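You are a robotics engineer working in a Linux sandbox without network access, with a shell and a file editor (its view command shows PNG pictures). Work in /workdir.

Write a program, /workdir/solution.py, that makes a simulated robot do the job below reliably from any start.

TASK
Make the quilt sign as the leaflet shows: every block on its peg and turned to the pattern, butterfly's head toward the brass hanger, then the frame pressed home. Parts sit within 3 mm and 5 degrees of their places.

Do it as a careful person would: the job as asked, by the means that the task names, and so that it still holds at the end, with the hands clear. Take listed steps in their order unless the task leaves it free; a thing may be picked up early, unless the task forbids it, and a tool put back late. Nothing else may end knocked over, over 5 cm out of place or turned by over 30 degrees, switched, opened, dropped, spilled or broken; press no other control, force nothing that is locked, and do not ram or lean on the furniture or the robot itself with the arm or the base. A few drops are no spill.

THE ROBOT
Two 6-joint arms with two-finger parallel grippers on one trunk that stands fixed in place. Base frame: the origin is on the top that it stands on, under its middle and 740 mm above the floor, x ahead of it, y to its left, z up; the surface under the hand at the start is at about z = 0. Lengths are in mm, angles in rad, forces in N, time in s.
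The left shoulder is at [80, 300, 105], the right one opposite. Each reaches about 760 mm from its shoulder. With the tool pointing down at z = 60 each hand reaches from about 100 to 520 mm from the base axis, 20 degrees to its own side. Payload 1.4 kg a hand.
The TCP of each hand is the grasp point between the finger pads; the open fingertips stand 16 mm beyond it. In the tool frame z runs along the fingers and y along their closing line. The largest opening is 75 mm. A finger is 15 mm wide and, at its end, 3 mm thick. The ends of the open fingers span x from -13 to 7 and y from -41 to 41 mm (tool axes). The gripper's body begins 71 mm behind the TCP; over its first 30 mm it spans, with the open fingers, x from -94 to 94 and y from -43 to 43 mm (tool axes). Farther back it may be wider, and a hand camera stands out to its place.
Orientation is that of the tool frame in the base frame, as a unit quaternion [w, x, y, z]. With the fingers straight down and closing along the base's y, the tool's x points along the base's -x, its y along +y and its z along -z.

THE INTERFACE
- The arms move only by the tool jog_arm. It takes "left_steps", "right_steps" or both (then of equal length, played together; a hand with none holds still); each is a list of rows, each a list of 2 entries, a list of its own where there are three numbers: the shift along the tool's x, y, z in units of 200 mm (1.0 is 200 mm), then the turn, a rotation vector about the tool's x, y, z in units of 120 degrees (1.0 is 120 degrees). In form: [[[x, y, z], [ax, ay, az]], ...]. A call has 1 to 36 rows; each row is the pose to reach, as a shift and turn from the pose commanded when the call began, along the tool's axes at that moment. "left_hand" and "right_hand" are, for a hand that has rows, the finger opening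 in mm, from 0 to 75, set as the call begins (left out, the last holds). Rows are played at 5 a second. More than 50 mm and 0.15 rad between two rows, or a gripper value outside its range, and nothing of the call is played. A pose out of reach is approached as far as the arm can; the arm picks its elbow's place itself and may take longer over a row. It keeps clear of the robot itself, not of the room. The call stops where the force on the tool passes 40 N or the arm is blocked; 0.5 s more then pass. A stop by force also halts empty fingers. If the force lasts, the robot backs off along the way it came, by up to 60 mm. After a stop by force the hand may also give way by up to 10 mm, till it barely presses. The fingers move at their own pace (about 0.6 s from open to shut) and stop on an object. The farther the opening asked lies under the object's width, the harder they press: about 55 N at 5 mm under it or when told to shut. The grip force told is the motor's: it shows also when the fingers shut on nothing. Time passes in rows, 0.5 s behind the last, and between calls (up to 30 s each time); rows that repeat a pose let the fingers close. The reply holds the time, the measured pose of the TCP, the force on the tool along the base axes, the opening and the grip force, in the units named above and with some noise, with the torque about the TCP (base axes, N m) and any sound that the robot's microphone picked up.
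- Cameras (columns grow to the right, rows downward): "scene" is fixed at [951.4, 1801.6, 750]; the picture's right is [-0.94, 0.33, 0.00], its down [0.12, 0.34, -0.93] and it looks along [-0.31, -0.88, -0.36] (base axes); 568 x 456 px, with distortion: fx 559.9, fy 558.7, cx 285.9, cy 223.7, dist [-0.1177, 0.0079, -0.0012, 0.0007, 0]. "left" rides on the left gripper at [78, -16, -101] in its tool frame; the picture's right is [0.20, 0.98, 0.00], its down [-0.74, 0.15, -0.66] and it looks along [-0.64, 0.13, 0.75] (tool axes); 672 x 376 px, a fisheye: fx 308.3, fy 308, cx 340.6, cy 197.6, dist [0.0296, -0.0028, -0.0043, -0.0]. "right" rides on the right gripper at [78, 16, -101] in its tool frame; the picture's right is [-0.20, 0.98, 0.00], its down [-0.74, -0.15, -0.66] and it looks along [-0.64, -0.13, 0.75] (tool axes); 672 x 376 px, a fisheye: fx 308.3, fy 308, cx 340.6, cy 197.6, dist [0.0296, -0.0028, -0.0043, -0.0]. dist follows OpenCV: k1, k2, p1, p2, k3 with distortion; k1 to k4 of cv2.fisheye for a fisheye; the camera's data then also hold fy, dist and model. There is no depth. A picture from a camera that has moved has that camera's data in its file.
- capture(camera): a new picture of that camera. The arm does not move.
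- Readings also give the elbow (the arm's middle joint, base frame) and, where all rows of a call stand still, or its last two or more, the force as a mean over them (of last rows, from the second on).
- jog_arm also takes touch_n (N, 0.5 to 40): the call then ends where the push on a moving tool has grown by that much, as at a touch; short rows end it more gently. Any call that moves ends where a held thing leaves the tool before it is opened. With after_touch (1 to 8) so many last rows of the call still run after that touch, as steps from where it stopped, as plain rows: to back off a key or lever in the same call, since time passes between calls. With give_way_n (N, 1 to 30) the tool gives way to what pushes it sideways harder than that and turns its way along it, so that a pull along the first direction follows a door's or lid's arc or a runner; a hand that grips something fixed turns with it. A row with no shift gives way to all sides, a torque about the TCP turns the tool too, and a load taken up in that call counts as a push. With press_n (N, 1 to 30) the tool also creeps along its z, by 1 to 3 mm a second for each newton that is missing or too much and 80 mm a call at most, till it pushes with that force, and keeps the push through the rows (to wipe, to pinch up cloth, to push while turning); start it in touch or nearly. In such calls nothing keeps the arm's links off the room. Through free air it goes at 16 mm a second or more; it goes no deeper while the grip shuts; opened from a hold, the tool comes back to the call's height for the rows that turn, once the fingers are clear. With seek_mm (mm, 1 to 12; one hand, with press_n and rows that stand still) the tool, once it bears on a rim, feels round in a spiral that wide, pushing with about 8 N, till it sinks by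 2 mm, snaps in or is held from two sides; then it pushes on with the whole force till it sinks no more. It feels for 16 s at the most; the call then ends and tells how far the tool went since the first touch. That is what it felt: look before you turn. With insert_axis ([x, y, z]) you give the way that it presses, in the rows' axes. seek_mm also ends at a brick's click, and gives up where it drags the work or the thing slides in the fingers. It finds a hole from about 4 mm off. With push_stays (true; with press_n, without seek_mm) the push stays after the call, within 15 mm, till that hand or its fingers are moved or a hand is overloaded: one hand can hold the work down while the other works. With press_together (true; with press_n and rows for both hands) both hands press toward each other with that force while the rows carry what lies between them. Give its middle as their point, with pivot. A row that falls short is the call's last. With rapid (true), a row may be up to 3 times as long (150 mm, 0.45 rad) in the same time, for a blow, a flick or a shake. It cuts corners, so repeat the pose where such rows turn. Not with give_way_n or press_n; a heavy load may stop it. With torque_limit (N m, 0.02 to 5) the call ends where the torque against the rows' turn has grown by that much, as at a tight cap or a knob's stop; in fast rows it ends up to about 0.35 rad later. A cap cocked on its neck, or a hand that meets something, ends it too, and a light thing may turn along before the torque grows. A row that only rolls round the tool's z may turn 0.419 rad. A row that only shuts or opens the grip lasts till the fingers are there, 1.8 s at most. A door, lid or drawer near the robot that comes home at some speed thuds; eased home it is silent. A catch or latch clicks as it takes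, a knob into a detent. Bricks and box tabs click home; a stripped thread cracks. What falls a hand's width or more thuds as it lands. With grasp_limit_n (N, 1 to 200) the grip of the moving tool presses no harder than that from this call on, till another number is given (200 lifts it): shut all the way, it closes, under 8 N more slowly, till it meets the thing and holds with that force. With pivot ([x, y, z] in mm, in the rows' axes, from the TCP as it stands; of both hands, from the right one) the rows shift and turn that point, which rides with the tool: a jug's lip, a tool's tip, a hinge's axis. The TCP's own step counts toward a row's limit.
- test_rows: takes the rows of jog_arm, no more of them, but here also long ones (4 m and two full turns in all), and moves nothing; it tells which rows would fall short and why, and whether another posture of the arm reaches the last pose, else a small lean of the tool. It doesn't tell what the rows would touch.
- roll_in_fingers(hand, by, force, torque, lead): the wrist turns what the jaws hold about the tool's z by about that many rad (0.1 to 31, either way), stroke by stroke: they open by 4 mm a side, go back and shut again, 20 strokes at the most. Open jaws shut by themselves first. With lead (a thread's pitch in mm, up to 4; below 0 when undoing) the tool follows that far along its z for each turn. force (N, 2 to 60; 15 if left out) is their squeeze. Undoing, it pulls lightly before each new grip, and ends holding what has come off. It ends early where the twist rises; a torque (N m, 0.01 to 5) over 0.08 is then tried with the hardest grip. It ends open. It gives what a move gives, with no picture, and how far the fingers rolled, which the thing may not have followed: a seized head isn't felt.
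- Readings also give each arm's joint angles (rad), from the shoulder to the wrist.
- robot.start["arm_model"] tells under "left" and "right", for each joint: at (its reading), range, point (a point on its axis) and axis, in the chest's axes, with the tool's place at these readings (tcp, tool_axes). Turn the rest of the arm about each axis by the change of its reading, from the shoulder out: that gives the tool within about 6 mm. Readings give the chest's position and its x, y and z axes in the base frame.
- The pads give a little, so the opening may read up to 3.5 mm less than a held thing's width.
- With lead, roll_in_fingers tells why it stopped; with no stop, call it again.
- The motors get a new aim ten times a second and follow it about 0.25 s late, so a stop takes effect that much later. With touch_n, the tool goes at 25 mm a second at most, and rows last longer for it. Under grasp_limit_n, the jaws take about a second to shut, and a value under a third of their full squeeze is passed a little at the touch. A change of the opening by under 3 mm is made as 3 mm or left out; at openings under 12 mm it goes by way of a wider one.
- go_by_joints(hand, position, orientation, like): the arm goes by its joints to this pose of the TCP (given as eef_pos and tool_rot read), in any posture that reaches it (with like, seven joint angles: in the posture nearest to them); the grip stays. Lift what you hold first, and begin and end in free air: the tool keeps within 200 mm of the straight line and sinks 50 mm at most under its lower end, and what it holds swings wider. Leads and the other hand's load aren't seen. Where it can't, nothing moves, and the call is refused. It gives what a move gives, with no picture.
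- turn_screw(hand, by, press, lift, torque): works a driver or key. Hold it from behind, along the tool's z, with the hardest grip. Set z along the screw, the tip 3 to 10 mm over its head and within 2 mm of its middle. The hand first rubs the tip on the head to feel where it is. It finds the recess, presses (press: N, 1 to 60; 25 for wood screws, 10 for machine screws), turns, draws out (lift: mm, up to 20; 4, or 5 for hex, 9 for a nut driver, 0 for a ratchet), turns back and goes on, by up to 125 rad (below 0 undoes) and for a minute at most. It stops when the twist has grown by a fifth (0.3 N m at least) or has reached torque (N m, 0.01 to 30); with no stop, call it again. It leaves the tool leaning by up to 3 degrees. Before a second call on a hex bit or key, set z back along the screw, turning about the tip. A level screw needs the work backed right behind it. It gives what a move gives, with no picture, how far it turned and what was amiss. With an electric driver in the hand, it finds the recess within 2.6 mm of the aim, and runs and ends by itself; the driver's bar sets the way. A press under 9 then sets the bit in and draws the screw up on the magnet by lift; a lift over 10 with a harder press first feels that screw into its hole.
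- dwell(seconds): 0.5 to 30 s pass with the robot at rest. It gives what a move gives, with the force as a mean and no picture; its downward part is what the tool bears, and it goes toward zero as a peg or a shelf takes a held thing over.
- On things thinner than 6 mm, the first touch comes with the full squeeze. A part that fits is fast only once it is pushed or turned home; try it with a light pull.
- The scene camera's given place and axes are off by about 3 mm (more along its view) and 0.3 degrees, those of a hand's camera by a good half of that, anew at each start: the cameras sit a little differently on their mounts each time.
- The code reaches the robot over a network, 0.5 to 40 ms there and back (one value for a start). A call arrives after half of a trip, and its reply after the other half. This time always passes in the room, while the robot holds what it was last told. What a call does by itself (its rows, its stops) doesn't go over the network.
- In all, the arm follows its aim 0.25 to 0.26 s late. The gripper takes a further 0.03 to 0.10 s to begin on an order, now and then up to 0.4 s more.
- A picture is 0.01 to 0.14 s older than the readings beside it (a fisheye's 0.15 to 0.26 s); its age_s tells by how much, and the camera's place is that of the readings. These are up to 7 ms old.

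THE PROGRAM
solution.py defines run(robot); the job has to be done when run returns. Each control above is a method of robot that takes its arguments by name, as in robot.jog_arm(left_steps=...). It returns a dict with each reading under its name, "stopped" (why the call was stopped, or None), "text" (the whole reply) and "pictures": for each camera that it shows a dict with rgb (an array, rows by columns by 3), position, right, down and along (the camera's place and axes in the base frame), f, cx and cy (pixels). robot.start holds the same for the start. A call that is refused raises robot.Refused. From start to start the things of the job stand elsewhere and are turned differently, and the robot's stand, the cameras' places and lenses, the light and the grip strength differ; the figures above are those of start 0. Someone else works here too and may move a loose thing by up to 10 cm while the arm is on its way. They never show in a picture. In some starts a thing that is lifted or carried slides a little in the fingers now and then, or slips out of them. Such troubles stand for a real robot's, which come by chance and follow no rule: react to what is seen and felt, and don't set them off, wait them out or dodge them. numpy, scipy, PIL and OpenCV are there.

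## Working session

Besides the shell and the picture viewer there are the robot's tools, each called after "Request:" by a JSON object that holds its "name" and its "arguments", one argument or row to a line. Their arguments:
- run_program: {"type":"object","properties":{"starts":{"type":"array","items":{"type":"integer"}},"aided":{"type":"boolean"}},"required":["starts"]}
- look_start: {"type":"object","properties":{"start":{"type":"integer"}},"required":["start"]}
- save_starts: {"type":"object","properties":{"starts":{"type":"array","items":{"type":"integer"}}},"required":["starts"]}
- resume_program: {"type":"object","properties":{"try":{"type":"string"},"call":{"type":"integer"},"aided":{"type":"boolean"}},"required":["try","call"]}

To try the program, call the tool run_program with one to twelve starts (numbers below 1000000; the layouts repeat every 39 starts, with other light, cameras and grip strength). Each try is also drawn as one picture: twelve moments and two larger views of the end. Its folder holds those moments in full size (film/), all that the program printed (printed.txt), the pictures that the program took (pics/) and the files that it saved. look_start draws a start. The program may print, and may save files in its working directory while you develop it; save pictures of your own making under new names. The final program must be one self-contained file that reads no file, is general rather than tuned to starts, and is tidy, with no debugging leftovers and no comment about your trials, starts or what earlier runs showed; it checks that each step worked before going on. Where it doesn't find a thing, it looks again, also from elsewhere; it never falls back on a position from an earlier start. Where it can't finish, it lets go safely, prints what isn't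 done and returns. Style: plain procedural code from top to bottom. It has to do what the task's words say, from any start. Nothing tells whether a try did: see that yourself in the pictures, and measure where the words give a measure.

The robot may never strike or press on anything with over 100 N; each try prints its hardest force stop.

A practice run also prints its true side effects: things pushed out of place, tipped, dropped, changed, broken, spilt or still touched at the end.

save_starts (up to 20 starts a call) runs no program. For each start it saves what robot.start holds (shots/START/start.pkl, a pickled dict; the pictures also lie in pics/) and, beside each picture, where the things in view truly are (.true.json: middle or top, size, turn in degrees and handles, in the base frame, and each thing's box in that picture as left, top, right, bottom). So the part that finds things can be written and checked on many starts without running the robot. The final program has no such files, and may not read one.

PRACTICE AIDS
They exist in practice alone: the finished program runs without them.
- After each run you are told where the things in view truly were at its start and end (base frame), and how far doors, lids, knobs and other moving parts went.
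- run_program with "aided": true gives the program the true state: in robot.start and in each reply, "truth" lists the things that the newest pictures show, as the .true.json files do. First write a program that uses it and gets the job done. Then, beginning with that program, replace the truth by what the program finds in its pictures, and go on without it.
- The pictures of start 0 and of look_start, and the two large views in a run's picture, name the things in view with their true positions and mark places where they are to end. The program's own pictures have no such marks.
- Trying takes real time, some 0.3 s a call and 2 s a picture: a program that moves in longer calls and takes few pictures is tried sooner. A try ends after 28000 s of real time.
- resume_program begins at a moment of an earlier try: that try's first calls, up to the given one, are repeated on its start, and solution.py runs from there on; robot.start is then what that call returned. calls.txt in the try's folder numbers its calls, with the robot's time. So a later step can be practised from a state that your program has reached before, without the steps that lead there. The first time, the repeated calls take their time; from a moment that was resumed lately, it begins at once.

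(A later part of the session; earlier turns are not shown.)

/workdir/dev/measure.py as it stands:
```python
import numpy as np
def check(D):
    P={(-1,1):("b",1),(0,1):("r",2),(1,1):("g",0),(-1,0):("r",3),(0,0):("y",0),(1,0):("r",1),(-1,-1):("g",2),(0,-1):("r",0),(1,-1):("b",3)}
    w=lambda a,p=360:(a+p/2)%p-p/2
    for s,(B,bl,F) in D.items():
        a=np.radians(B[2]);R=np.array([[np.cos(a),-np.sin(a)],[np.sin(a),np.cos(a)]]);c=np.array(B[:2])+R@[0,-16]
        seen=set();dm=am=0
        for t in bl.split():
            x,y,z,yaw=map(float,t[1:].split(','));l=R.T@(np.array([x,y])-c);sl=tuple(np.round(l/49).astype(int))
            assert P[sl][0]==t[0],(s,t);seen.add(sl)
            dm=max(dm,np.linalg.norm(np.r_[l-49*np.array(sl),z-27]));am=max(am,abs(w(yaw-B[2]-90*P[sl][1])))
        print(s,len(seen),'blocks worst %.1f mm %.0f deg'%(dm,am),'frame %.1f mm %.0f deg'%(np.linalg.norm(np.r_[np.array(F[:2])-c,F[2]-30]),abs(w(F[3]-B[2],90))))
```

View /tmp/sheet20294.png

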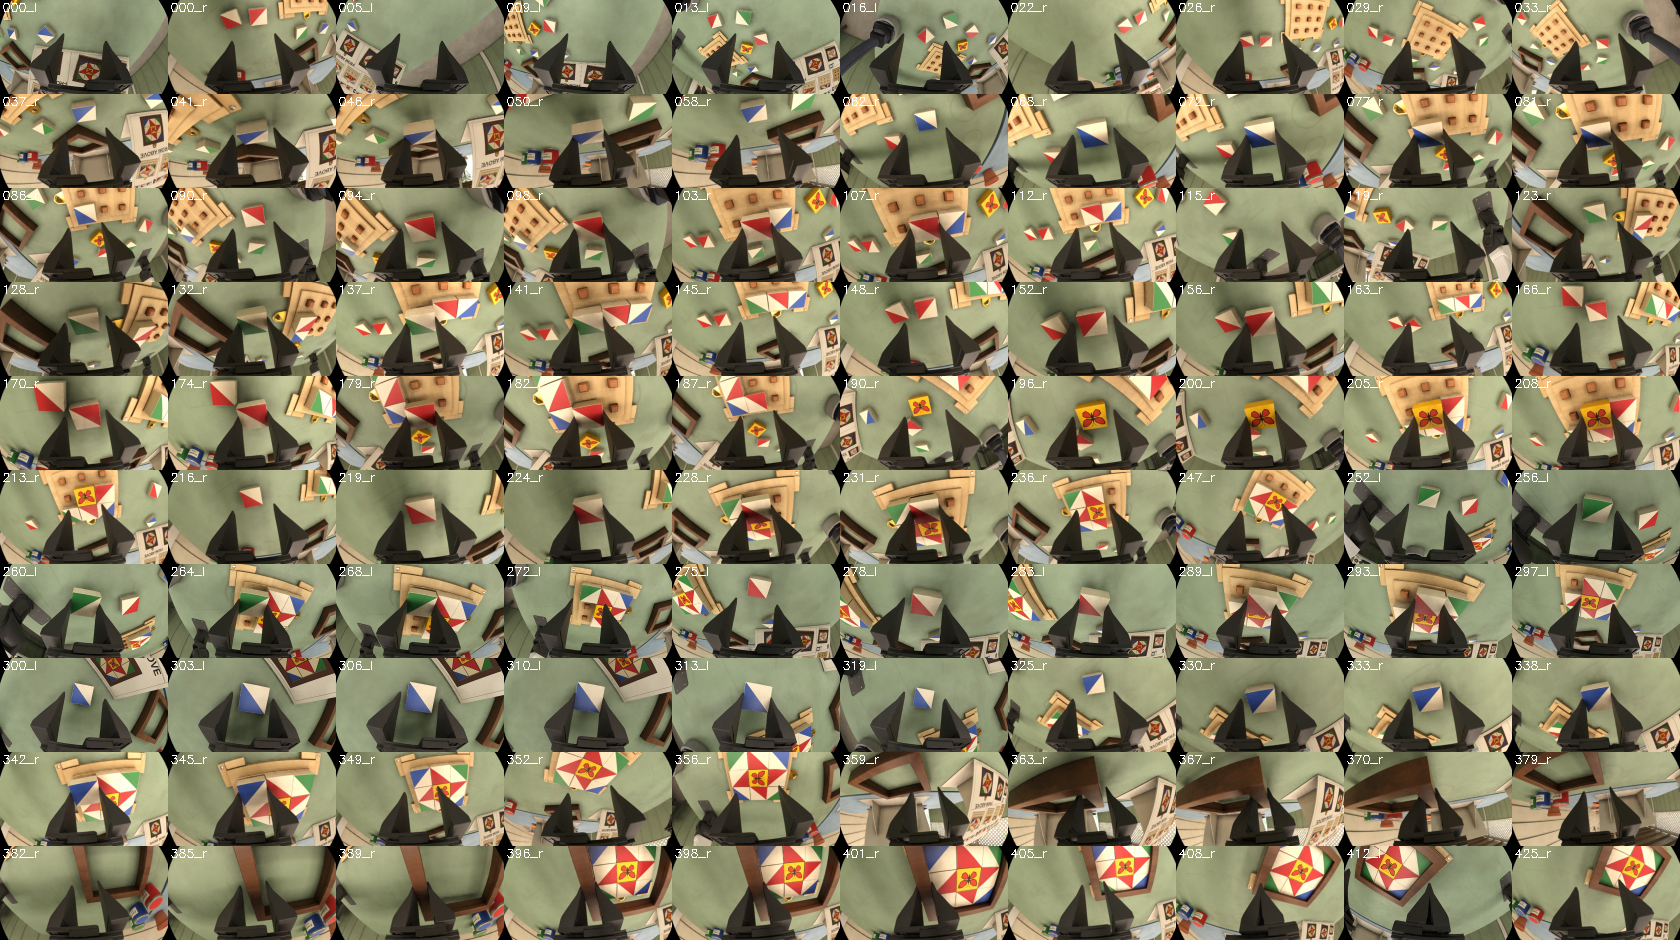

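Request:
{"name": "run_program", "arguments": {
  "starts": [30054,30095,30136,30177,30218,30259,30300,30341,30343,30384,30425,30466]
}}

```text
start 30054: the program ran to its end; ended at 621 s after 311 calls; force stops 0; side effects: none; picture: runs/035_start30054/film.png
truly, at the start (base frame, mm): blue quilt block middle [306.0, 389.0, 10.0], turned -54.0 degrees; red quilt block middle [266.0, 530.0, 10.0], turned 59.0 degrees; green quilt block middle [207.0, 461.0, 10.0], turned -172.0 degrees; red quilt block middle [457.0, 134.0, 10.0], turned -14.0 degrees; butterfly block middle [463.0, 371.0, 10.0], turned 83.0 degrees; red quilt block middle [236.0, -53.0, 10.0], turned 51.0 degrees; green quilt block middle [288.0, -134.0, 10.0], turned -105.0 degrees; red quilt block middle [504.0, 489.0, 10.0], turned 156.0 degrees; blue quilt block middle [447.0, 266.0, 10.0], turned 96.0 degrees; quilt sign frame middle [488.0, -82.0, 17.0], turned -122.0 degrees; red enamel paint can middle [304.0, -276.0, 37.0], turned -136.0 degrees; quilt sign board middle [298.0, 197.0, 14.0], turned -135.0 degrees; blue enamel paint can middle [223.0, -329.0, 37.0], turned -148.0 degrees; green enamel paint can middle [173.0, -414.0, 37.0], turned -119.0 degrees; clay pot middle [297.0, -622.0, 55.0], turned 45.0 degrees; daisy spinner leaflet middle [743.0, -248.0, 133.0], turned 45.0 degrees
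truly, at the end (base frame, mm): blue quilt block middle [218.0, 209.0, 27.0], turned 135.0 degrees; red quilt block middle [252.0, 173.0, 27.0], turned -45.0 degrees; green quilt block middle [287.0, 139.0, 27.0], turned -135.0 degrees; red quilt block middle [321.0, 174.0, 27.0], turned 45.0 degrees; butterfly block middle [286.0, 209.0, 27.0], turned -135.0 degrees; red quilt block middle [321.0, 243.0, 27.0], turned 135.0 degrees; green quilt block middle [287.0, 277.0, 27.0], turned 45.0 degrees; red quilt block middle [252.0, 243.0, 27.0], turned -135.0 degrees; blue quilt block middle [355.0, 209.0, 27.0], turned -44.0 degrees; quilt sign frame middle [286.0, 209.0, 30.0], turned -45.0 degrees; blue enamel paint can middle [223.0, -329.0, 37.0], turned -148.0 degrees; red enamel paint can middle [304.0, -276.0, 37.0], turned -136.0 degrees; green enamel paint can middle [173.0, -414.0, 37.0], turned -119.0 degrees; quilt sign board middle [298.0, 197.0, 14.0], turned -135.0 degrees; clay pot middle [297.0, -622.0, 55.0], turned 45.0 degrees
The quilt sign is made.

start 30095: the program ran to its end; ended at 748 s after 361 calls; force stops 0; side effects: none; picture: runs/035_start30095/film.png
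truly, at the start (base frame, mm): blue quilt block middle [129.0, 121.0, 10.0], turned 28.0 degrees; red quilt block middle [222.0, 120.0, 10.0], turned -138.0 degrees; green quilt block middle [350.0, 42.0, 10.0], turned -165.0 degrees; red quilt block middle [531.0, -296.0, 10.0], turned -98.0 degrees; butterfly block middle [434.0, 62.0, 10.0], turned -61.0 degrees; red quilt block middle [340.0, -254.0, 10.0], turned 55.0 degrees; green quilt block middle [335.0, -335.0, 10.0], turned -19.0 degrees; red quilt block middle [152.0, 15.0, 10.0], turned -126.0 degrees; blue quilt block middle [432.0, 154.0, 10.0], turned -76.0 degrees; quilt sign frame middle [575.0, -86.0, 17.0], turned -93.0 degrees; quilt sign leaflet middle [633.0, 267.0, 133.0], turned -90.0 degrees; quilt sign board middle [321.0, -100.0, 14.0], turned -90.0 degrees; red enamel paint can middle [660.0, -430.0, 37.0], turned -91.0 degrees; blue enamel paint can middle [640.0, -525.0, 37.0], turned -103.0 degrees; green enamel paint can middle [665.0, -620.0, 37.0], turned -74.0 degrees
truly, at the end (base frame, mm): blue quilt block middle [354.0, -51.0, 27.0], turned 1.0 degrees; red quilt block middle [304.0, -52.0, 27.0], turned -180.0 degrees; green quilt block middle [256.0, -52.0, 27.0], turned 90.0 degrees; red quilt block middle [256.0, -100.0, 27.0], turned -90.0 degrees; butterfly block middle [305.0, -100.0, 27.0], turned -89.0 degrees; red quilt block middle [354.0, -100.0, 27.0], turned 90.0 degrees; green quilt block middle [354.0, -149.0, 27.0], turned -89.0 degrees; red quilt block middle [305.0, -149.0, 27.0], turned 1.0 degrees; blue quilt block middle [257.0, -150.0, 27.0], turned -180.0 degrees; quilt sign frame middle [305.0, -100.0, 30.0], turned -90.0 degrees; quilt sign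 board middle [321.0, -100.0, 14.0], turned -90.0 degrees
The quilt sign is made.

start 30136: the program ran to its end; ended at 846 s after 442 calls; force stops 0; side effects: none; picture: runs/035_start30136/film.png
truly, at the start (base frame, mm): blue quilt block middle [341.0, 370.0, 10.0], turned 75.0 degrees; red quilt block middle [288.0, 443.0, 10.0], turned -22.0 degrees; green quilt block middle [431.0, 453.0, 10.0], turned -165.0 degrees; red quilt block middle [39.0, 100.0, 10.0], turned 106.0 degrees; butterfly block middle [572.0, 263.0, 10.0], turned -90.0 degrees; red quilt block middle [103.0, -44.0, 10.0], turned -44.0 degrees; green quilt block middle [380.0, -128.0, 10.0], turned 167.0 degrees; red quilt block middle [561.0, 454.0, 10.0], turned 76.0 degrees; blue quilt block middle [453.0, 327.0, 10.0], turned -143.0 degrees; quilt sign frame middle [499.0, 37.0, 17.0], turned -125.0 degrees; red enamel paint can middle [304.0, -276.0, 37.0], turned -136.0 degrees; quilt sign board middle [298.0, 197.0, 14.0], turned -135.0 degrees; blue enamel paint can middle [223.0, -329.0, 37.0], turned -148.0 degrees; green enamel paint can middle [173.0, -414.0, 37.0], turned -119.0 degrees; clay pot middle [297.0, -622.0, 55.0], turned 45.0 degrees; daisy spinner leaflet middle [743.0, -248.0, 133.0], turned 45.0 degrees
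truly, at the end (base frame, mm): blue quilt block middle [355.0, 209.0, 27.0], turned -44.0 degrees; red quilt block middle [321.0, 174.0, 27.0], turned 45.0 degrees; green quilt block middle [286.0, 139.0, 27.0], turned -134.0 degrees; red quilt block middle [252.0, 243.0, 27.0], turned -135.0 degrees; butterfly block middle [287.0, 209.0, 27.0], turned -135.0 degrees; red quilt block middle [320.0, 243.0, 27.0], turned 135.0 degrees; green quilt block middle [286.0, 277.0, 27.0], turned 45.0 degrees; red quilt block middle [252.0, 174.0, 27.0], turned -45.0 degrees; blue quilt block middle [217.0, 208.0, 27.0], turned 135.0 degrees; quilt sign frame middle [286.0, 209.0, 30.0], turned -45.0 degrees; blue enamel paint can middle [223.0, -329.0, 37.0], turned -148.0 degrees; red enamel paint can middle [304.0, -276.0, 37.0], turned -136.0 degrees; green enamel paint can middle [173.0, -414.0, 37.0], turned -119.0 degrees; quilt sign board middle [298.0, 197.0, 14.0], turned -135.0 degrees; clay pot middle [297.0, -622.0, 55.0], turned 45.0 degrees
The quilt sign is made.

start 30177: the program ran to its end; ended at 598 s after 293 calls; force stops 0; side effects: none; picture: runs/035_start30177/film.png
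truly, at the start (base frame, mm): blue quilt block middle [330.0, 140.0, 10.0], turned -86.0 degrees; red quilt block middle [255.0, 328.0, 10.0], turned 42.0 degrees; green quilt block middle [427.0, 170.0, 10.0], turned 115.0 degrees; red quilt block middle [266.0, -156.0, 10.0], turned 141.0 degrees; butterfly block middle [350.0, 363.0, 10.0], turned -54.0 degrees; red quilt block middle [443.0, -264.0, 10.0], turned 59.0 degrees; green quilt block middle [417.0, -162.0, 10.0], turned -76.0 degrees; red quilt block middle [442.0, 251.0, 10.0], turned 60.0 degrees; blue quilt block middle [241.0, 193.0, 10.0], turned 5.0 degrees; quilt sign frame middle [600.0, -4.0, 17.0], turned -22.0 degrees; quilt sign leaflet middle [642.0, 374.0, 133.0], turned -89.0 degrees; red enamel paint can middle [660.0, -330.0, 37.0], turned -91.0 degrees; blue enamel paint can middle [640.0, -425.0, 37.0], turned -103.0 degrees; quilt sign board middle [321.0, 0.0, 14.0], turned -90.0 degrees
truly, at the end (base frame, mm): blue quilt block middle [354.0, 50.0, 27.0], turned 1.0 degrees; red quilt block middle [256.0, 1.0, 27.0], turned -90.0 degrees; green quilt block middle [256.0, 50.0, 27.0], turned 90.0 degrees; red quilt block middle [354.0, 1.0, 27.0], turned 90.0 degrees; butterfly block middle [305.0, 1.0, 27.0], turned -90.0 degrees; red quilt block middle [305.0, -48.0, 27.0], turned 0.0 degrees; green quilt block middle [354.0, -49.0, 27.0], turned -90.0 degrees; red quilt block middle [305.0, 49.0, 27.0], turned -180.0 degrees; blue quilt block middle [256.0, -48.0, 27.0], turned -180.0 degrees; quilt sign frame middle [305.0, 1.0, 30.0], turned 0.0 degrees; quilt sign leaflet middle [642.0, 374.0, 133.0], turned -89.0 degrees
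The quilt sign is made.

start 30218: the program ran to its end; ended at 712 s after 354 calls; force stops 0; side effects: none; picture: runs/035_start30218/film.png
truly, at the start (base frame, mm): blue quilt block middle [264.0, -161.0, 10.0], turned -157.0 degrees; red quilt block middle [176.0, 340.0, 10.0], turned -98.0 degrees; green quilt block middle [402.0, 209.0, 10.0], turned -3.0 degrees; red quilt block middle [390.0, -239.0, 10.0], turned -139.0 degrees; butterfly block middle [470.0, 262.0, 10.0], turned -4.0 degrees; red quilt block middle [538.0, -280.0, 10.0], turned 37.0 degrees; green quilt block middle [472.0, -150.0, 10.0], turned -113.0 degrees; red quilt block middle [173.0, 245.0, 10.0], turned 166.0 degrees; blue quilt block middle [279.0, 254.0, 10.0], turned 142.0 degrees; quilt sign frame middle [634.0, -68.0, 17.0], turned 179.0 degrees; quilt sign leaflet middle [636.0, 287.0, 133.0], turned -93.0 degrees; red enamel paint can middle [660.0, -330.0, 37.0], turned -91.0 degrees; blue enamel paint can middle [640.0, -425.0, 37.0], turned -103.0 degrees; quilt sign board middle [321.0, 0.0, 14.0], turned -90.0 degrees; green enamel paint can middle [665.0, -520.0, 37.0], turned -74.0 degrees
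truly, at the end (base frame, mm): blue quilt block middle [256.0, -49.0, 27.0], turned 179.0 degrees; red quilt block middle [255.0, 1.0, 27.0], turned -90.0 degrees; green quilt block middle [256.0, 49.0, 27.0], turned 90.0 degrees; red quilt block middle [353.0, 0.0, 27.0], turned 90.0 degrees; butterfly block middle [305.0, 0.0, 27.0], turned -89.0 degrees; red quilt block middle [305.0, 50.0, 27.0], turned 179.0 degrees; green quilt block middle [354.0, -49.0, 27.0], turned -91.0 degrees; red quilt block middle [305.0, -49.0, 27.0], turned 0.0 degrees; blue quilt block middle [354.0, 49.0, 27.0], turned -1.0 degrees; quilt sign frame middle [305.0, 0.0, 30.0], turned -180.0 degrees
The quilt sign is made.

start 30259: the program ran to its end; ended at 666 s after 336 calls; force stops 0; side effects: none; picture: runs/035_start30259/film.png
truly, at the start (base frame, mm): blue quilt block middle [531.0, 178.0, 10.0], turned -146.0 degrees; red quilt block middle [348.0, 275.0, 10.0], turned -121.0 degrees; green quilt block middle [463.0, 339.0, 10.0], turned 141.0 degrees; red quilt block middle [129.0, -59.0, 10.0], turned -139.0 degrees; butterfly block middle [603.0, 354.0, 10.0], turned 150.0 degrees; red quilt block middle [151.0, -252.0, 10.0], turned -28.0 degrees; green quilt block middle [88.0, 110.0, 10.0], turned 180.0 degrees; red quilt block middle [440.0, 250.0, 10.0], turned 174.0 degrees; blue quilt block middle [304.0, 353.0, 10.0], turned 140.0 degrees; quilt sign frame middle [378.0, -181.0, 17.0], turned 133.0 degrees; red enamel paint can middle [304.0, -346.0, 37.0], turned -136.0 degrees; quilt sign board middle [298.0, 127.0, 14.0], turned -135.0 degrees; blue enamel paint can middle [223.0, -400.0, 37.0], turned -148.0 degrees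; daisy spinner leaflet middle [743.0, -319.0, 133.0], turned 45.0 degrees; quilt sign leaflet middle [756.0, 107.0, 133.0], turned -135.0 degrees; clay pot middle [297.0, -693.0, 55.0], turned 45.0 degrees
truly, at the end (base frame, mm): blue quilt block middle [217.0, 138.0, 27.0], turned 135.0 degrees; red quilt block middle [321.0, 172.0, 27.0], turned 135.0 degrees; green quilt block middle [286.0, 69.0, 27.0], turned -135.0 degrees; red quilt block middle [252.0, 103.0, 27.0], turned -45.0 degrees; butterfly block middle [287.0, 138.0, 27.0], turned -136.0 degrees; red quilt block middle [252.0, 173.0, 27.0], turned -134.0 degrees; green quilt block middle [286.0, 207.0, 27.0], turned 46.0 degrees; red quilt block middle [321.0, 104.0, 27.0], turned 44.0 degrees; blue quilt block middle [355.0, 138.0, 27.0], turned -45.0 degrees; quilt sign frame middle [286.0, 138.0, 30.0], turned -135.0 degrees; blue enamel paint can middle [223.0, -400.0, 37.0], turned -148.0 degrees; red enamel paint can middle [304.0, -346.0, 37.0], turned -136.0 degrees; green enamel paint can middle [173.0, -484.0, 37.0], turned -119.0 degrees; clay pot middle [297.0, -693.0, 55.0], turned 45.0 degrees; quilt sign board middle [298.0, 127.0, 14.0], turned -135.0 degrees
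The quilt sign is made.

start 30300: the program ran to its end; ended at 722 s after 359 calls; force stops 0; side effects: none; picture: runs/035_start30300/film.png
truly, at the start (base frame, mm): blue quilt block middle [272.0, 419.0, 10.0], turned 41.0 degrees; red quilt block middle [331.0, 344.0, 10.0], turned 29.0 degrees; green quilt block middle [244.0, 309.0, 10.0], turned -18.0 degrees; red quilt block middle [113.0, 16.0, 10.0], turned -106.0 degrees; butterfly block middle [562.0, 324.0, 10.0], turned 93.0 degrees; red quilt block middle [260.0, -74.0, 10.0], turned -71.0 degrees; green quilt block middle [259.0, -188.0, 10.0], turned -53.0 degrees; red quilt block middle [533.0, 149.0, 10.0], turned 5.0 degrees; blue quilt block middle [427.0, 235.0, 10.0], turned -101.0 degrees; quilt sign frame middle [491.0, -97.0, 17.0], turned 132.0 degrees; red enamel paint can middle [304.0, -346.0, 37.0], turned -136.0 degrees; quilt sign board middle [298.0, 127.0, 14.0], turned -135.0 degrees; blue enamel paint can middle [223.0, -400.0, 37.0], turned -148.0 degrees; green enamel paint can middle [173.0, -484.0, 37.0], turned -119.0 degrees; daisy spinner leaflet middle [743.0, -319.0, 133.0], turned 45.0 degrees; quilt sign leaflet middle [764.0, 160.0, 133.0], turned -137.0 degrees
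truly, at the end (base frame, mm): blue quilt block middle [217.0, 138.0, 27.0], turned 135.0 degrees; red quilt block middle [320.0, 173.0, 27.0], turned 135.0 degrees; green quilt block middle [286.0, 69.0, 27.0], turned -135.0 degrees; red quilt block middle [251.0, 103.0, 27.0], turned -45.0 degrees; butterfly block middle [287.0, 138.0, 27.0], turned -135.0 degrees; red quilt block middle [321.0, 104.0, 27.0], turned 45.0 degrees; green quilt block middle [286.0, 207.0, 27.0], turned 45.0 degrees; red quilt block middle [252.0, 172.0, 27.0], turned -135.0 degrees; blue quilt block middle [355.0, 138.0, 27.0], turned -45.0 degrees; quilt sign frame middle [286.0, 138.0, 30.0], turned 135.0 degrees; blue enamel paint can middle [223.0, -400.0, 37.0], turned -148.0 degrees; red enamel paint can middle [304.0, -346.0, 37.0], turned -136.0 degrees; green enamel paint can middle [173.0, -484.0, 37.0], turned -119.0 degrees; clay pot middle [297.0, -693.0, 55.0], turned 45.0 degrees; quilt sign board middle [298.0, 127.0, 14.0], turned -135.0 degrees
The quilt sign is made.

start 30341: the program ran to its end; ended at 725 s after 364 calls; force stops 0; side effects: none; picture: runs/035_start30341/film.png
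truly, at the start (base frame, mm): blue quilt block middle [518.0, 330.0, 10.0], turned 107.0 degrees; red quilt block middle [388.0, 373.0, 10.0], turned -49.0 degrees; green quilt block middle [500.0, 454.0, 10.0], turned 48.0 degrees; red quilt block middle [205.0, 71.0, 10.0], turned -48.0 degrees; butterfly block middle [399.0, 554.0, 10.0], turned 119.0 degrees; red quilt block middle [236.0, 0.0, 10.0], turned -113.0 degrees; green quilt block middle [251.0, -169.0, 10.0], turned -88.0 degrees; red quilt block middle [213.0, 438.0, 10.0], turned -27.0 degrees; blue quilt block middle [510.0, 221.0, 10.0], turned 41.0 degrees; quilt sign frame middle [504.0, -36.0, 17.0], turned -49.0 degrees; red enamel paint can middle [304.0, -276.0, 37.0], turned -136.0 degrees; quilt sign board middle [298.0, 197.0, 14.0], turned -135.0 degrees; blue enamel paint can middle [223.0, -329.0, 37.0], turned -148.0 degrees; green enamel paint can middle [173.0, -414.0, 37.0], turned -119.0 degrees; clay pot middle [297.0, -622.0, 55.0], turned 45.0 degrees; daisy spinner leaflet middle [743.0, -248.0, 133.0], turned 45.0 degrees
truly, at the end (base frame, mm): blue quilt block middle [355.0, 209.0, 27.0], turned -44.0 degrees; red quilt block middle [321.0, 244.0, 27.0], turned 135.0 degrees; green quilt block middle [286.0, 140.0, 27.0], turned -135.0 degrees; red quilt block middle [321.0, 175.0, 27.0], turned 45.0 degrees; butterfly block middle [286.0, 208.0, 27.0], turned -135.0 degrees; red quilt block middle [252.0, 174.0, 27.0], turned -45.0 degrees; green quilt block middle [286.0, 278.0, 27.0], turned 45.0 degrees; red quilt block middle [251.0, 243.0, 27.0], turned -135.0 degrees; blue quilt block middle [217.0, 209.0, 27.0], turned 135.0 degrees; quilt sign frame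 middle [286.0, 209.0, 30.0], turned 45.0 degrees; blue enamel paint can middle [223.0, -329.0, 37.0], turned -148.0 degrees; red enamel paint can middle [304.0, -276.0, 37.0], turned -136.0 degrees; green enamel paint can middle [173.0, -414.0, 37.0], turned -119.0 degrees; quilt sign board middle [297.0, 198.0, 14.0], turned -135.0 degrees; clay pot middle [297.0, -622.0, 55.0], turned 45.0 degrees
The quilt sign is made.

start 30343: the program ran to its end; ended at 690 s after 344 calls; force stops 0; side effects: none; picture: runs/035_start30343/film.png
truly, at the start (base frame, mm): blue quilt block middle [391.0, 281.0, 10.0], turned 176.0 degrees; red quilt block middle [257.0, 352.0, 10.0], turned -2.0 degrees; green quilt block middle [515.0, 440.0, 10.0], turned 58.0 degrees; red quilt block middle [313.0, -209.0, 10.0], turned -149.0 degrees; butterfly block middle [340.0, 428.0, 10.0], turned -49.0 degrees; red quilt block middle [82.0, 69.0, 10.0], turned 32.0 degrees; green quilt block middle [154.0, -82.0, 10.0], turned 157.0 degrees; red quilt block middle [486.0, 204.0, 10.0], turned -122.0 degrees; blue quilt block middle [599.0, 347.0, 10.0], turned 69.0 degrees; quilt sign frame middle [545.0, -61.0, 17.0], turned 131.0 degrees; red enamel paint can middle [304.0, -346.0, 37.0], turned -136.0 degrees; quilt sign board middle [298.0, 127.0, 14.0], turned -135.0 degrees; blue enamel paint can middle [223.0, -400.0, 37.0], turned -148.0 degrees; green enamel paint can middle [173.0, -484.0, 37.0], turned -119.0 degrees; daisy spinner leaflet middle [743.0, -319.0, 133.0], turned 45.0 degrees; quilt sign leaflet middle [784.0, 164.0, 133.0], turned -135.0 degrees
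truly, at the end (base frame, mm): blue quilt block middle [355.0, 138.0, 27.0], turned -44.0 degrees; red quilt block middle [321.0, 172.0, 27.0], turned 135.0 degrees; green quilt block middle [286.0, 206.0, 27.0], turned 45.0 degrees; red quilt block middle [252.0, 103.0, 27.0], turned -44.0 degrees; butterfly block middle [286.0, 137.0, 27.0], turned -135.0 degrees; red quilt block middle [252.0, 172.0, 27.0], turned -135.0 degrees; green quilt block middle [287.0, 69.0, 27.0], turned -135.0 degrees; red quilt block middle [321.0, 103.0, 27.0], turned 45.0 degrees; blue quilt block middle [218.0, 138.0, 27.0], turned 135.0 degrees; quilt sign frame middle [286.0, 138.0, 30.0], turned 135.0 degrees; blue enamel paint can middle [223.0, -400.0, 37.0], turned -148.0 degrees; red enamel paint can middle [304.0, -346.0, 37.0], turned -136.0 degrees; green enamel paint can middle [173.0, -484.0, 37.0], turned -119.0 degrees; clay pot middle [297.0, -693.0, 55.0], turned 45.0 degrees; quilt sign board middle [298.0, 126.0, 14.0], turned -135.0 degrees
The quilt sign is made.

start 30384: the program ran to its end; ended at 625 s after 313 calls; force stops 0; side effects: none; picture: runs/035_start30384/film.png
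truly, at the start (base frame, mm): blue quilt block middle [467.0, 422.0, 10.0], turned 36.0 degrees; red quilt block middle [486.0, 559.0, 10.0], turned -34.0 degrees; green quilt block middle [292.0, 385.0, 10.0], turned 131.0 degrees; red quilt block middle [213.0, 98.0, 10.0], turned 26.0 degrees; butterfly block middle [327.0, 465.0, 10.0], turned 10.0 degrees; red quilt block middle [308.0, -50.0, 10.0], turned 172.0 degrees; green quilt block middle [238.0, -97.0, 10.0], turned 151.0 degrees; red quilt block middle [513.0, 273.0, 10.0], turned -9.0 degrees; blue quilt block middle [636.0, 285.0, 10.0], turned -116.0 degrees; quilt sign frame middle [537.0, -21.0, 17.0], turned 36.0 degrees; red enamel paint can middle [375.0, -276.0, 37.0], turned -136.0 degrees; blue enamel paint can middle [293.0, -329.0, 37.0], turned -148.0 degrees; quilt sign board middle [368.0, 197.0, 14.0], turned -135.0 degrees; green enamel paint can middle [244.0, -414.0, 37.0], turned -119.0 degrees; clay pot middle [368.0, -622.0, 55.0], turned 45.0 degrees; daisy spinner leaflet middle [814.0, -248.0, 133.0], turned 45.0 degrees
truly, at the end (base frame, mm): blue quilt block middle [426.0, 208.0, 27.0], turned -45.0 degrees; red quilt block middle [322.0, 243.0, 27.0], turned -135.0 degrees; green quilt block middle [357.0, 277.0, 27.0], turned 45.0 degrees; red quilt block middle [392.0, 174.0, 27.0], turned 44.0 degrees; butterfly block middle [357.0, 208.0, 27.0], turned -135.0 degrees; red quilt block middle [322.0, 173.0, 27.0], turned -44.0 degrees; green quilt block middle [357.0, 139.0, 27.0], turned -135.0 degrees; red quilt block middle [391.0, 243.0, 27.0], turned 135.0 degrees; blue quilt block middle [288.0, 208.0, 27.0], turned 135.0 degrees; quilt sign frame middle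 [357.0, 208.0, 30.0], turned 135.0 degrees; green enamel paint can middle [244.0, -414.0, 37.0], turned -119.0 degrees; blue enamel paint can middle [293.0, -329.0, 37.0], turned -148.0 degrees; red enamel paint can middle [375.0, -276.0, 37.0], turned -136.0 degrees; clay pot middle [368.0, -622.0, 55.0], turned 45.0 degrees; quilt sign board middle [368.0, 197.0, 14.0], turned -135.0 degrees
The quilt sign is made.

start 30425: the program ran to its end; ended at 616 s after 303 calls; force stops 0; side effects: none; picture: runs/035_start30425/film.png
truly, at the start (base frame, mm): blue quilt block middle [250.0, 57.0, 10.0], turned -86.0 degrees; red quilt block middle [490.0, 133.0, 10.0], turned -25.0 degrees; green quilt block middle [393.0, 291.0, 10.0], turned -89.0 degrees; red quilt block middle [504.0, -385.0, 10.0], turned 133.0 degrees; butterfly block middle [261.0, 202.0, 10.0], turned -88.0 degrees; red quilt block middle [373.0, -239.0, 10.0], turned -166.0 degrees; green quilt block middle [296.0, -332.0, 10.0], turned -36.0 degrees; red quilt block middle [54.0, 105.0, 10.0], turned 74.0 degrees; blue quilt block middle [340.0, 72.0, 10.0], turned 77.0 degrees; quilt sign frame middle [593.0, -98.0, 17.0], turned -22.0 degrees; quilt sign board middle [321.0, -100.0, 14.0], turned -90.0 degrees; quilt sign leaflet middle [657.0, 273.0, 133.0], turned -90.0 degrees; red enamel paint can middle [660.0, -430.0, 37.0], turned -91.0 degrees; blue enamel paint can middle [640.0, -525.0, 37.0], turned -103.0 degrees; green enamel paint can middle [665.0, -620.0, 37.0], turned -74.0 degrees
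truly, at the end (base frame, mm): blue quilt block middle [353.0, -51.0, 27.0], turned 0.0 degrees; red quilt block middle [255.0, -100.0, 27.0], turned -90.0 degrees; green quilt block middle [256.0, -51.0, 27.0], turned 90.0 degrees; red quilt block middle [305.0, -51.0, 27.0], turned 180.0 degrees; butterfly block middle [304.0, -100.0, 27.0], turned -90.0 degrees; red quilt block middle [354.0, -100.0, 27.0], turned 90.0 degrees; green quilt block middle [354.0, -149.0, 27.0], turned -90.0 degrees; red quilt block middle [305.0, -149.0, 27.0], turned 1.0 degrees; blue quilt block middle [256.0, -149.0, 27.0], turned -180.0 degrees; quilt sign frame middle [305.0, -100.0, 30.0], turned 0.0 degrees; quilt sign board middle [321.0, -100.0, 14.0], turned -90.0 degrees
The quilt sign is made.

start 30466: the program ran to its end; ended at 719 s after 359 calls; force stops 1, the hardest at 40 N; side effects: none; picture: runs/035_start30466/film.png
truly, at the start (base frame, mm): blue quilt block middle [492.0, 293.0, 10.0], turned 136.0 degrees; red quilt block middle [565.0, 235.0, 10.0], turned 17.0 degrees; green quilt block middle [434.0, 588.0, 10.0], turned 4.0 degrees; red quilt block middle [255.0, -53.0, 10.0], turned -149.0 degrees; butterfly block middle [252.0, 354.0, 10.0], turned -30.0 degrees; red quilt block middle [287.0, 51.0, 10.0], turned 98.0 degrees; green quilt block middle [335.0, -175.0, 10.0], turned 6.0 degrees; red quilt block middle [676.0, 316.0, 10.0], turned -179.0 degrees; blue quilt block middle [505.0, 526.0, 10.0], turned 107.0 degrees; quilt sign frame middle [481.0, -43.0, 17.0], turned 146.0 degrees; red enamel paint can middle [375.0, -276.0, 37.0], turned -136.0 degrees; blue enamel paint can middle [293.0, -329.0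, 37.0], turned -148.0 degrees; green enamel paint can middle [244.0, -414.0, 37.0], turned -119.0 degrees; clay pot middle [368.0, -622.0, 55.0], turned 45.0 degrees; daisy spinner leaflet middle [814.0, -248.0, 133.0], turned 45.0 degrees
truly, at the end (base frame, mm): blue quilt block middle [426.0, 209.0, 27.0], turned -44.0 degrees; red quilt block middle [323.0, 175.0, 27.0], turned -45.0 degrees; green quilt block middle [357.0, 140.0, 27.0], turned -135.0 degrees; red quilt block middle [391.0, 244.0, 27.0], turned 135.0 degrees; butterfly block middle [357.0, 209.0, 27.0], turned -135.0 degrees; red quilt block middle [392.0, 175.0, 27.0], turned 45.0 degrees; green quilt block middle [357.0, 278.0, 27.0], turned 46.0 degrees; red quilt block middle [322.0, 243.0, 27.0], turned -135.0 degrees; blue quilt block middle [288.0, 209.0, 27.0], turned 136.0 degrees; quilt sign frame middle [357.0, 209.0, 30.0], turned -135.0 degrees; green enamel paint can middle [244.0, -414.0, 37.0], turned -119.0 degrees; blue enamel paint can middle [293.0, -329.0, 37.0], turned -148.0 degrees; red enamel paint can middle [375.0, -276.0, 37.0], turned -136.0 degrees; clay pot middle [368.0, -622.0, 55.0], turned 45.0 degrees; quilt sign board middle [368.0, 198.0, 14.0], turned -135.0 degrees
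The quilt sign is made.
```

```bash
cd /workdir/dev && python3 - <<'EOF'
from measure import check
check({
30054:((298,197,-135),"b218,209,27,135 r252,173,27,-45 g287,139,27,-135 r321,174,27,45 y286,209,27,-135 r321,243,27,135 g287,277,27,45 r252,243,27,-135 b355,209,27,-44",(286,209,30,-45)),
30095:((321,-100,-90),"b354,-51,27,1 r304,-52,27,-180 g256,-52,27,90 r256,-100,27,-90 y305,-100,27,-89 r354,-100,27,90 g354,-149,27,-89 r305,-149,27,1 b257,-150,27,-180",(305,-100,30,-90)),
30136:((298,197,-135),"b355,209,27,-44 r321,174,27,45 g286,139,27,-134 r252,243,27,-135 y287,209,27,-135 r320,243,27,135 g286,277,27,45 r252,174,27,-45 b217,208,27,135",(286,209,30,-45)),
30177:((321,0,-90),"b354,50,27,1 r256,1,27,-90 g256,50,27,90 r354,1,27,90 y305,1,27,-90 r305,-48,27,0 g354,-49,27,-90 r305,49,27,-180 b256,-48,27,-180",(305,1,30,0)),
30218:((321,0,-90),"b256,-49,27,179 r255,1,27,-90 g256,49,27,90 r353,0,27,90 y305,0,27,-89 r305,50,27,179 g354,-49,27,-91 r305,-49,27,0 b354,49,27,-1",(305,0,30,-180)),
30259:((298,127,-135),"b217,138,27,135 r321,172,27,135 g286,69,27,-135 r252,103,27,-45 y287,138,27,-136 r252,173,27,-134 g286,207,27,46 r321,104,27,44 b355,138,27,-45",(286,138,30,-135)),
30300:((298,127,-135),"b217,138,27,135 r320,173,27,135 g286,69,27,-135 r251,103,27,-45 y287,138,27,-135 r321,104,27,45 g286,207,27,45 r252,172,27,-135 b355,138,27,-45",(286,138,30,135)),
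30341:((297,198,-135),"b355,209,27,-44 r321,244,27,135 g286,140,27,-135 r321,175,27,45 y286,208,27,-135 r252,174,27,-45 g286,278,27,45 r251,243,27,-135 b217,209,27,135",(286,209,30,45)),
30343:((298,126,-135),"b355,138,27,-44 r321,172,27,135 g286,206,27,45 r252,103,27,-44 y286,137,27,-135 r252,172,27,-135 g287,69,27,-135 r321,103,27,45 b218,138,27,135",(286,138,30,135)),
30384:((368,197,-135),"b426,208,27,-45 r322,243,27,-135 g357,277,27,45 r392,174,27,44 y357,208,27,-135 r322,173,27,-44 g357,139,27,-135 r391,243,27,135 b288,208,27,135",(357,208,30,135)),
30425:((321,-100,-90),"b353,-51,27,0 r255,-100,27,-90 g256,-51,27,90 r305,-51,27,180 y304,-100,27,-90 r354,-100,27,90 g354,-149,27,-90 r305,-149,27,1 b256,-149,27,-180",(305,-100,30,0)),
30466:((368,198,-135),"b426,209,27,-44 r323,175,27,-45 g357,140,27,-135 r391,244,27,135 y357,209,27,-135 r392,175,27,45 g357,278,27,46 r322,243,27,-135 b288,209,27,136",(357,209,30,-135)),
})
EOF
cd /workdir; grep -v 'jog_arm$\|dwell$\|capture$' runs/035_start30466/calls.txt; tail -n 45 runs/035_start30466/calls.txt | tr '\n' ';'
cat > dev/sheet.py <<'EOF'
import glob,cv2,numpy as np,sys
fs=[f for f in sorted(glob.glob(f'/workdir/runs/{sys.argv[1]}/pics/*.png')) if 'scene' not in f]
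ims=[]
for f in fs:
    im=cv2.resize(cv2.imread(f),(168,94),interpolation=cv2.INTER_AREA)
    cv2.putText(im,f.split('/')[-1][:5],(2,11),0,0.4,(255,255,255),1); ims.append(im)
while len(ims)%10: ims.append(ims[0]*0)
cv2.imwrite(sys.argv[2],np.vstack([np.hstack(ims[i:i+10]) for i in range(0,len(ims),10)]))
EOF
python3 dev/sheet.py 035_start30466 /tmp/s1.png; python3 dev/sheet.py 035_start30136 /tmp/s2.png
```

```text
30054 9 blocks worst 1.2 mm 1 deg frame 1.0 mm 0 deg
30095 9 blocks worst 1.4 mm 1 deg frame 0.0 mm 0 deg
30136 9 blocks worst 1.3 mm 1 deg frame 1.0 mm 0 deg
30177 9 blocks worst 1.0 mm 1 deg frame 1.0 mm 0 deg
30218 9 blocks worst 1.4 mm 1 deg frame 0.0 mm 0 deg
30259 9 blocks worst 1.0 mm 1 deg frame 0.8 mm 0 deg
30300 9 blocks worst 1.3 mm 0 deg frame 0.8 mm 0 deg
30341 9 blocks worst 1.4 mm 1 deg frame 0.4 mm 0 deg
30343 9 blocks worst 1.2 mm 1 deg frame 1.0 mm 0 deg
30384 9 blocks worst 0.7 mm 1 deg frame 0.4 mm 0 deg
30425 9 blocks worst 1.0 mm 1 deg frame 0.0 mm 0 deg
30466 9 blocks worst 1.0 mm 1 deg frame 0.4 mm 0 deg
1 1.1 s go_by_joints
2 1.9 s go_by_joints
315 627.9 s capture;316 635.2 s jog_arm;317 636.2 s dwell;318 636.2 s capture;319 640.5 s jog_arm;320 644.4 s jog_arm;321 644.4 s capture;322 646.4 s jog_arm;323 648.3 s jog_arm;324 649.3 s dwell;325 649.3 s capture;326 653.9 s jog_arm;327 654.9 s dwell;328 658.6 s jog_arm;329 662.1 s jog_arm;330 662.2 s capture;331 667.3 s jog_arm;332 671.2 s jog_arm;333 671.2 s capture;334 673.5 s jog_arm;335 675.6 s jog_arm;336 676.6 s dwell;337 676.6 s capture;338 679.7 s jog_arm;339 680.7 s dwell;340 680.7 s capture;341 685.9 s jog_arm;342 686.9 s dwell;343 686.9 s capture;344 691.2 s jog_arm;345 695.0 s jog_arm;346 698.5 s jog_arm;347 700.2 s jog_arm;348 701.9 s jog_arm;349 703.5 s jog_arm;350 705.0 s jog_arm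;351 709.4 s jog_arm;352 710.4 s dwell;353 711.9 s jog_arm;354 712.9 s dwell;355 713.0 s capture;356 715.8 s jog_arm;357 716.8 s dwell;358 717.9 s jog_arm;359 718.9 s dwell;
```

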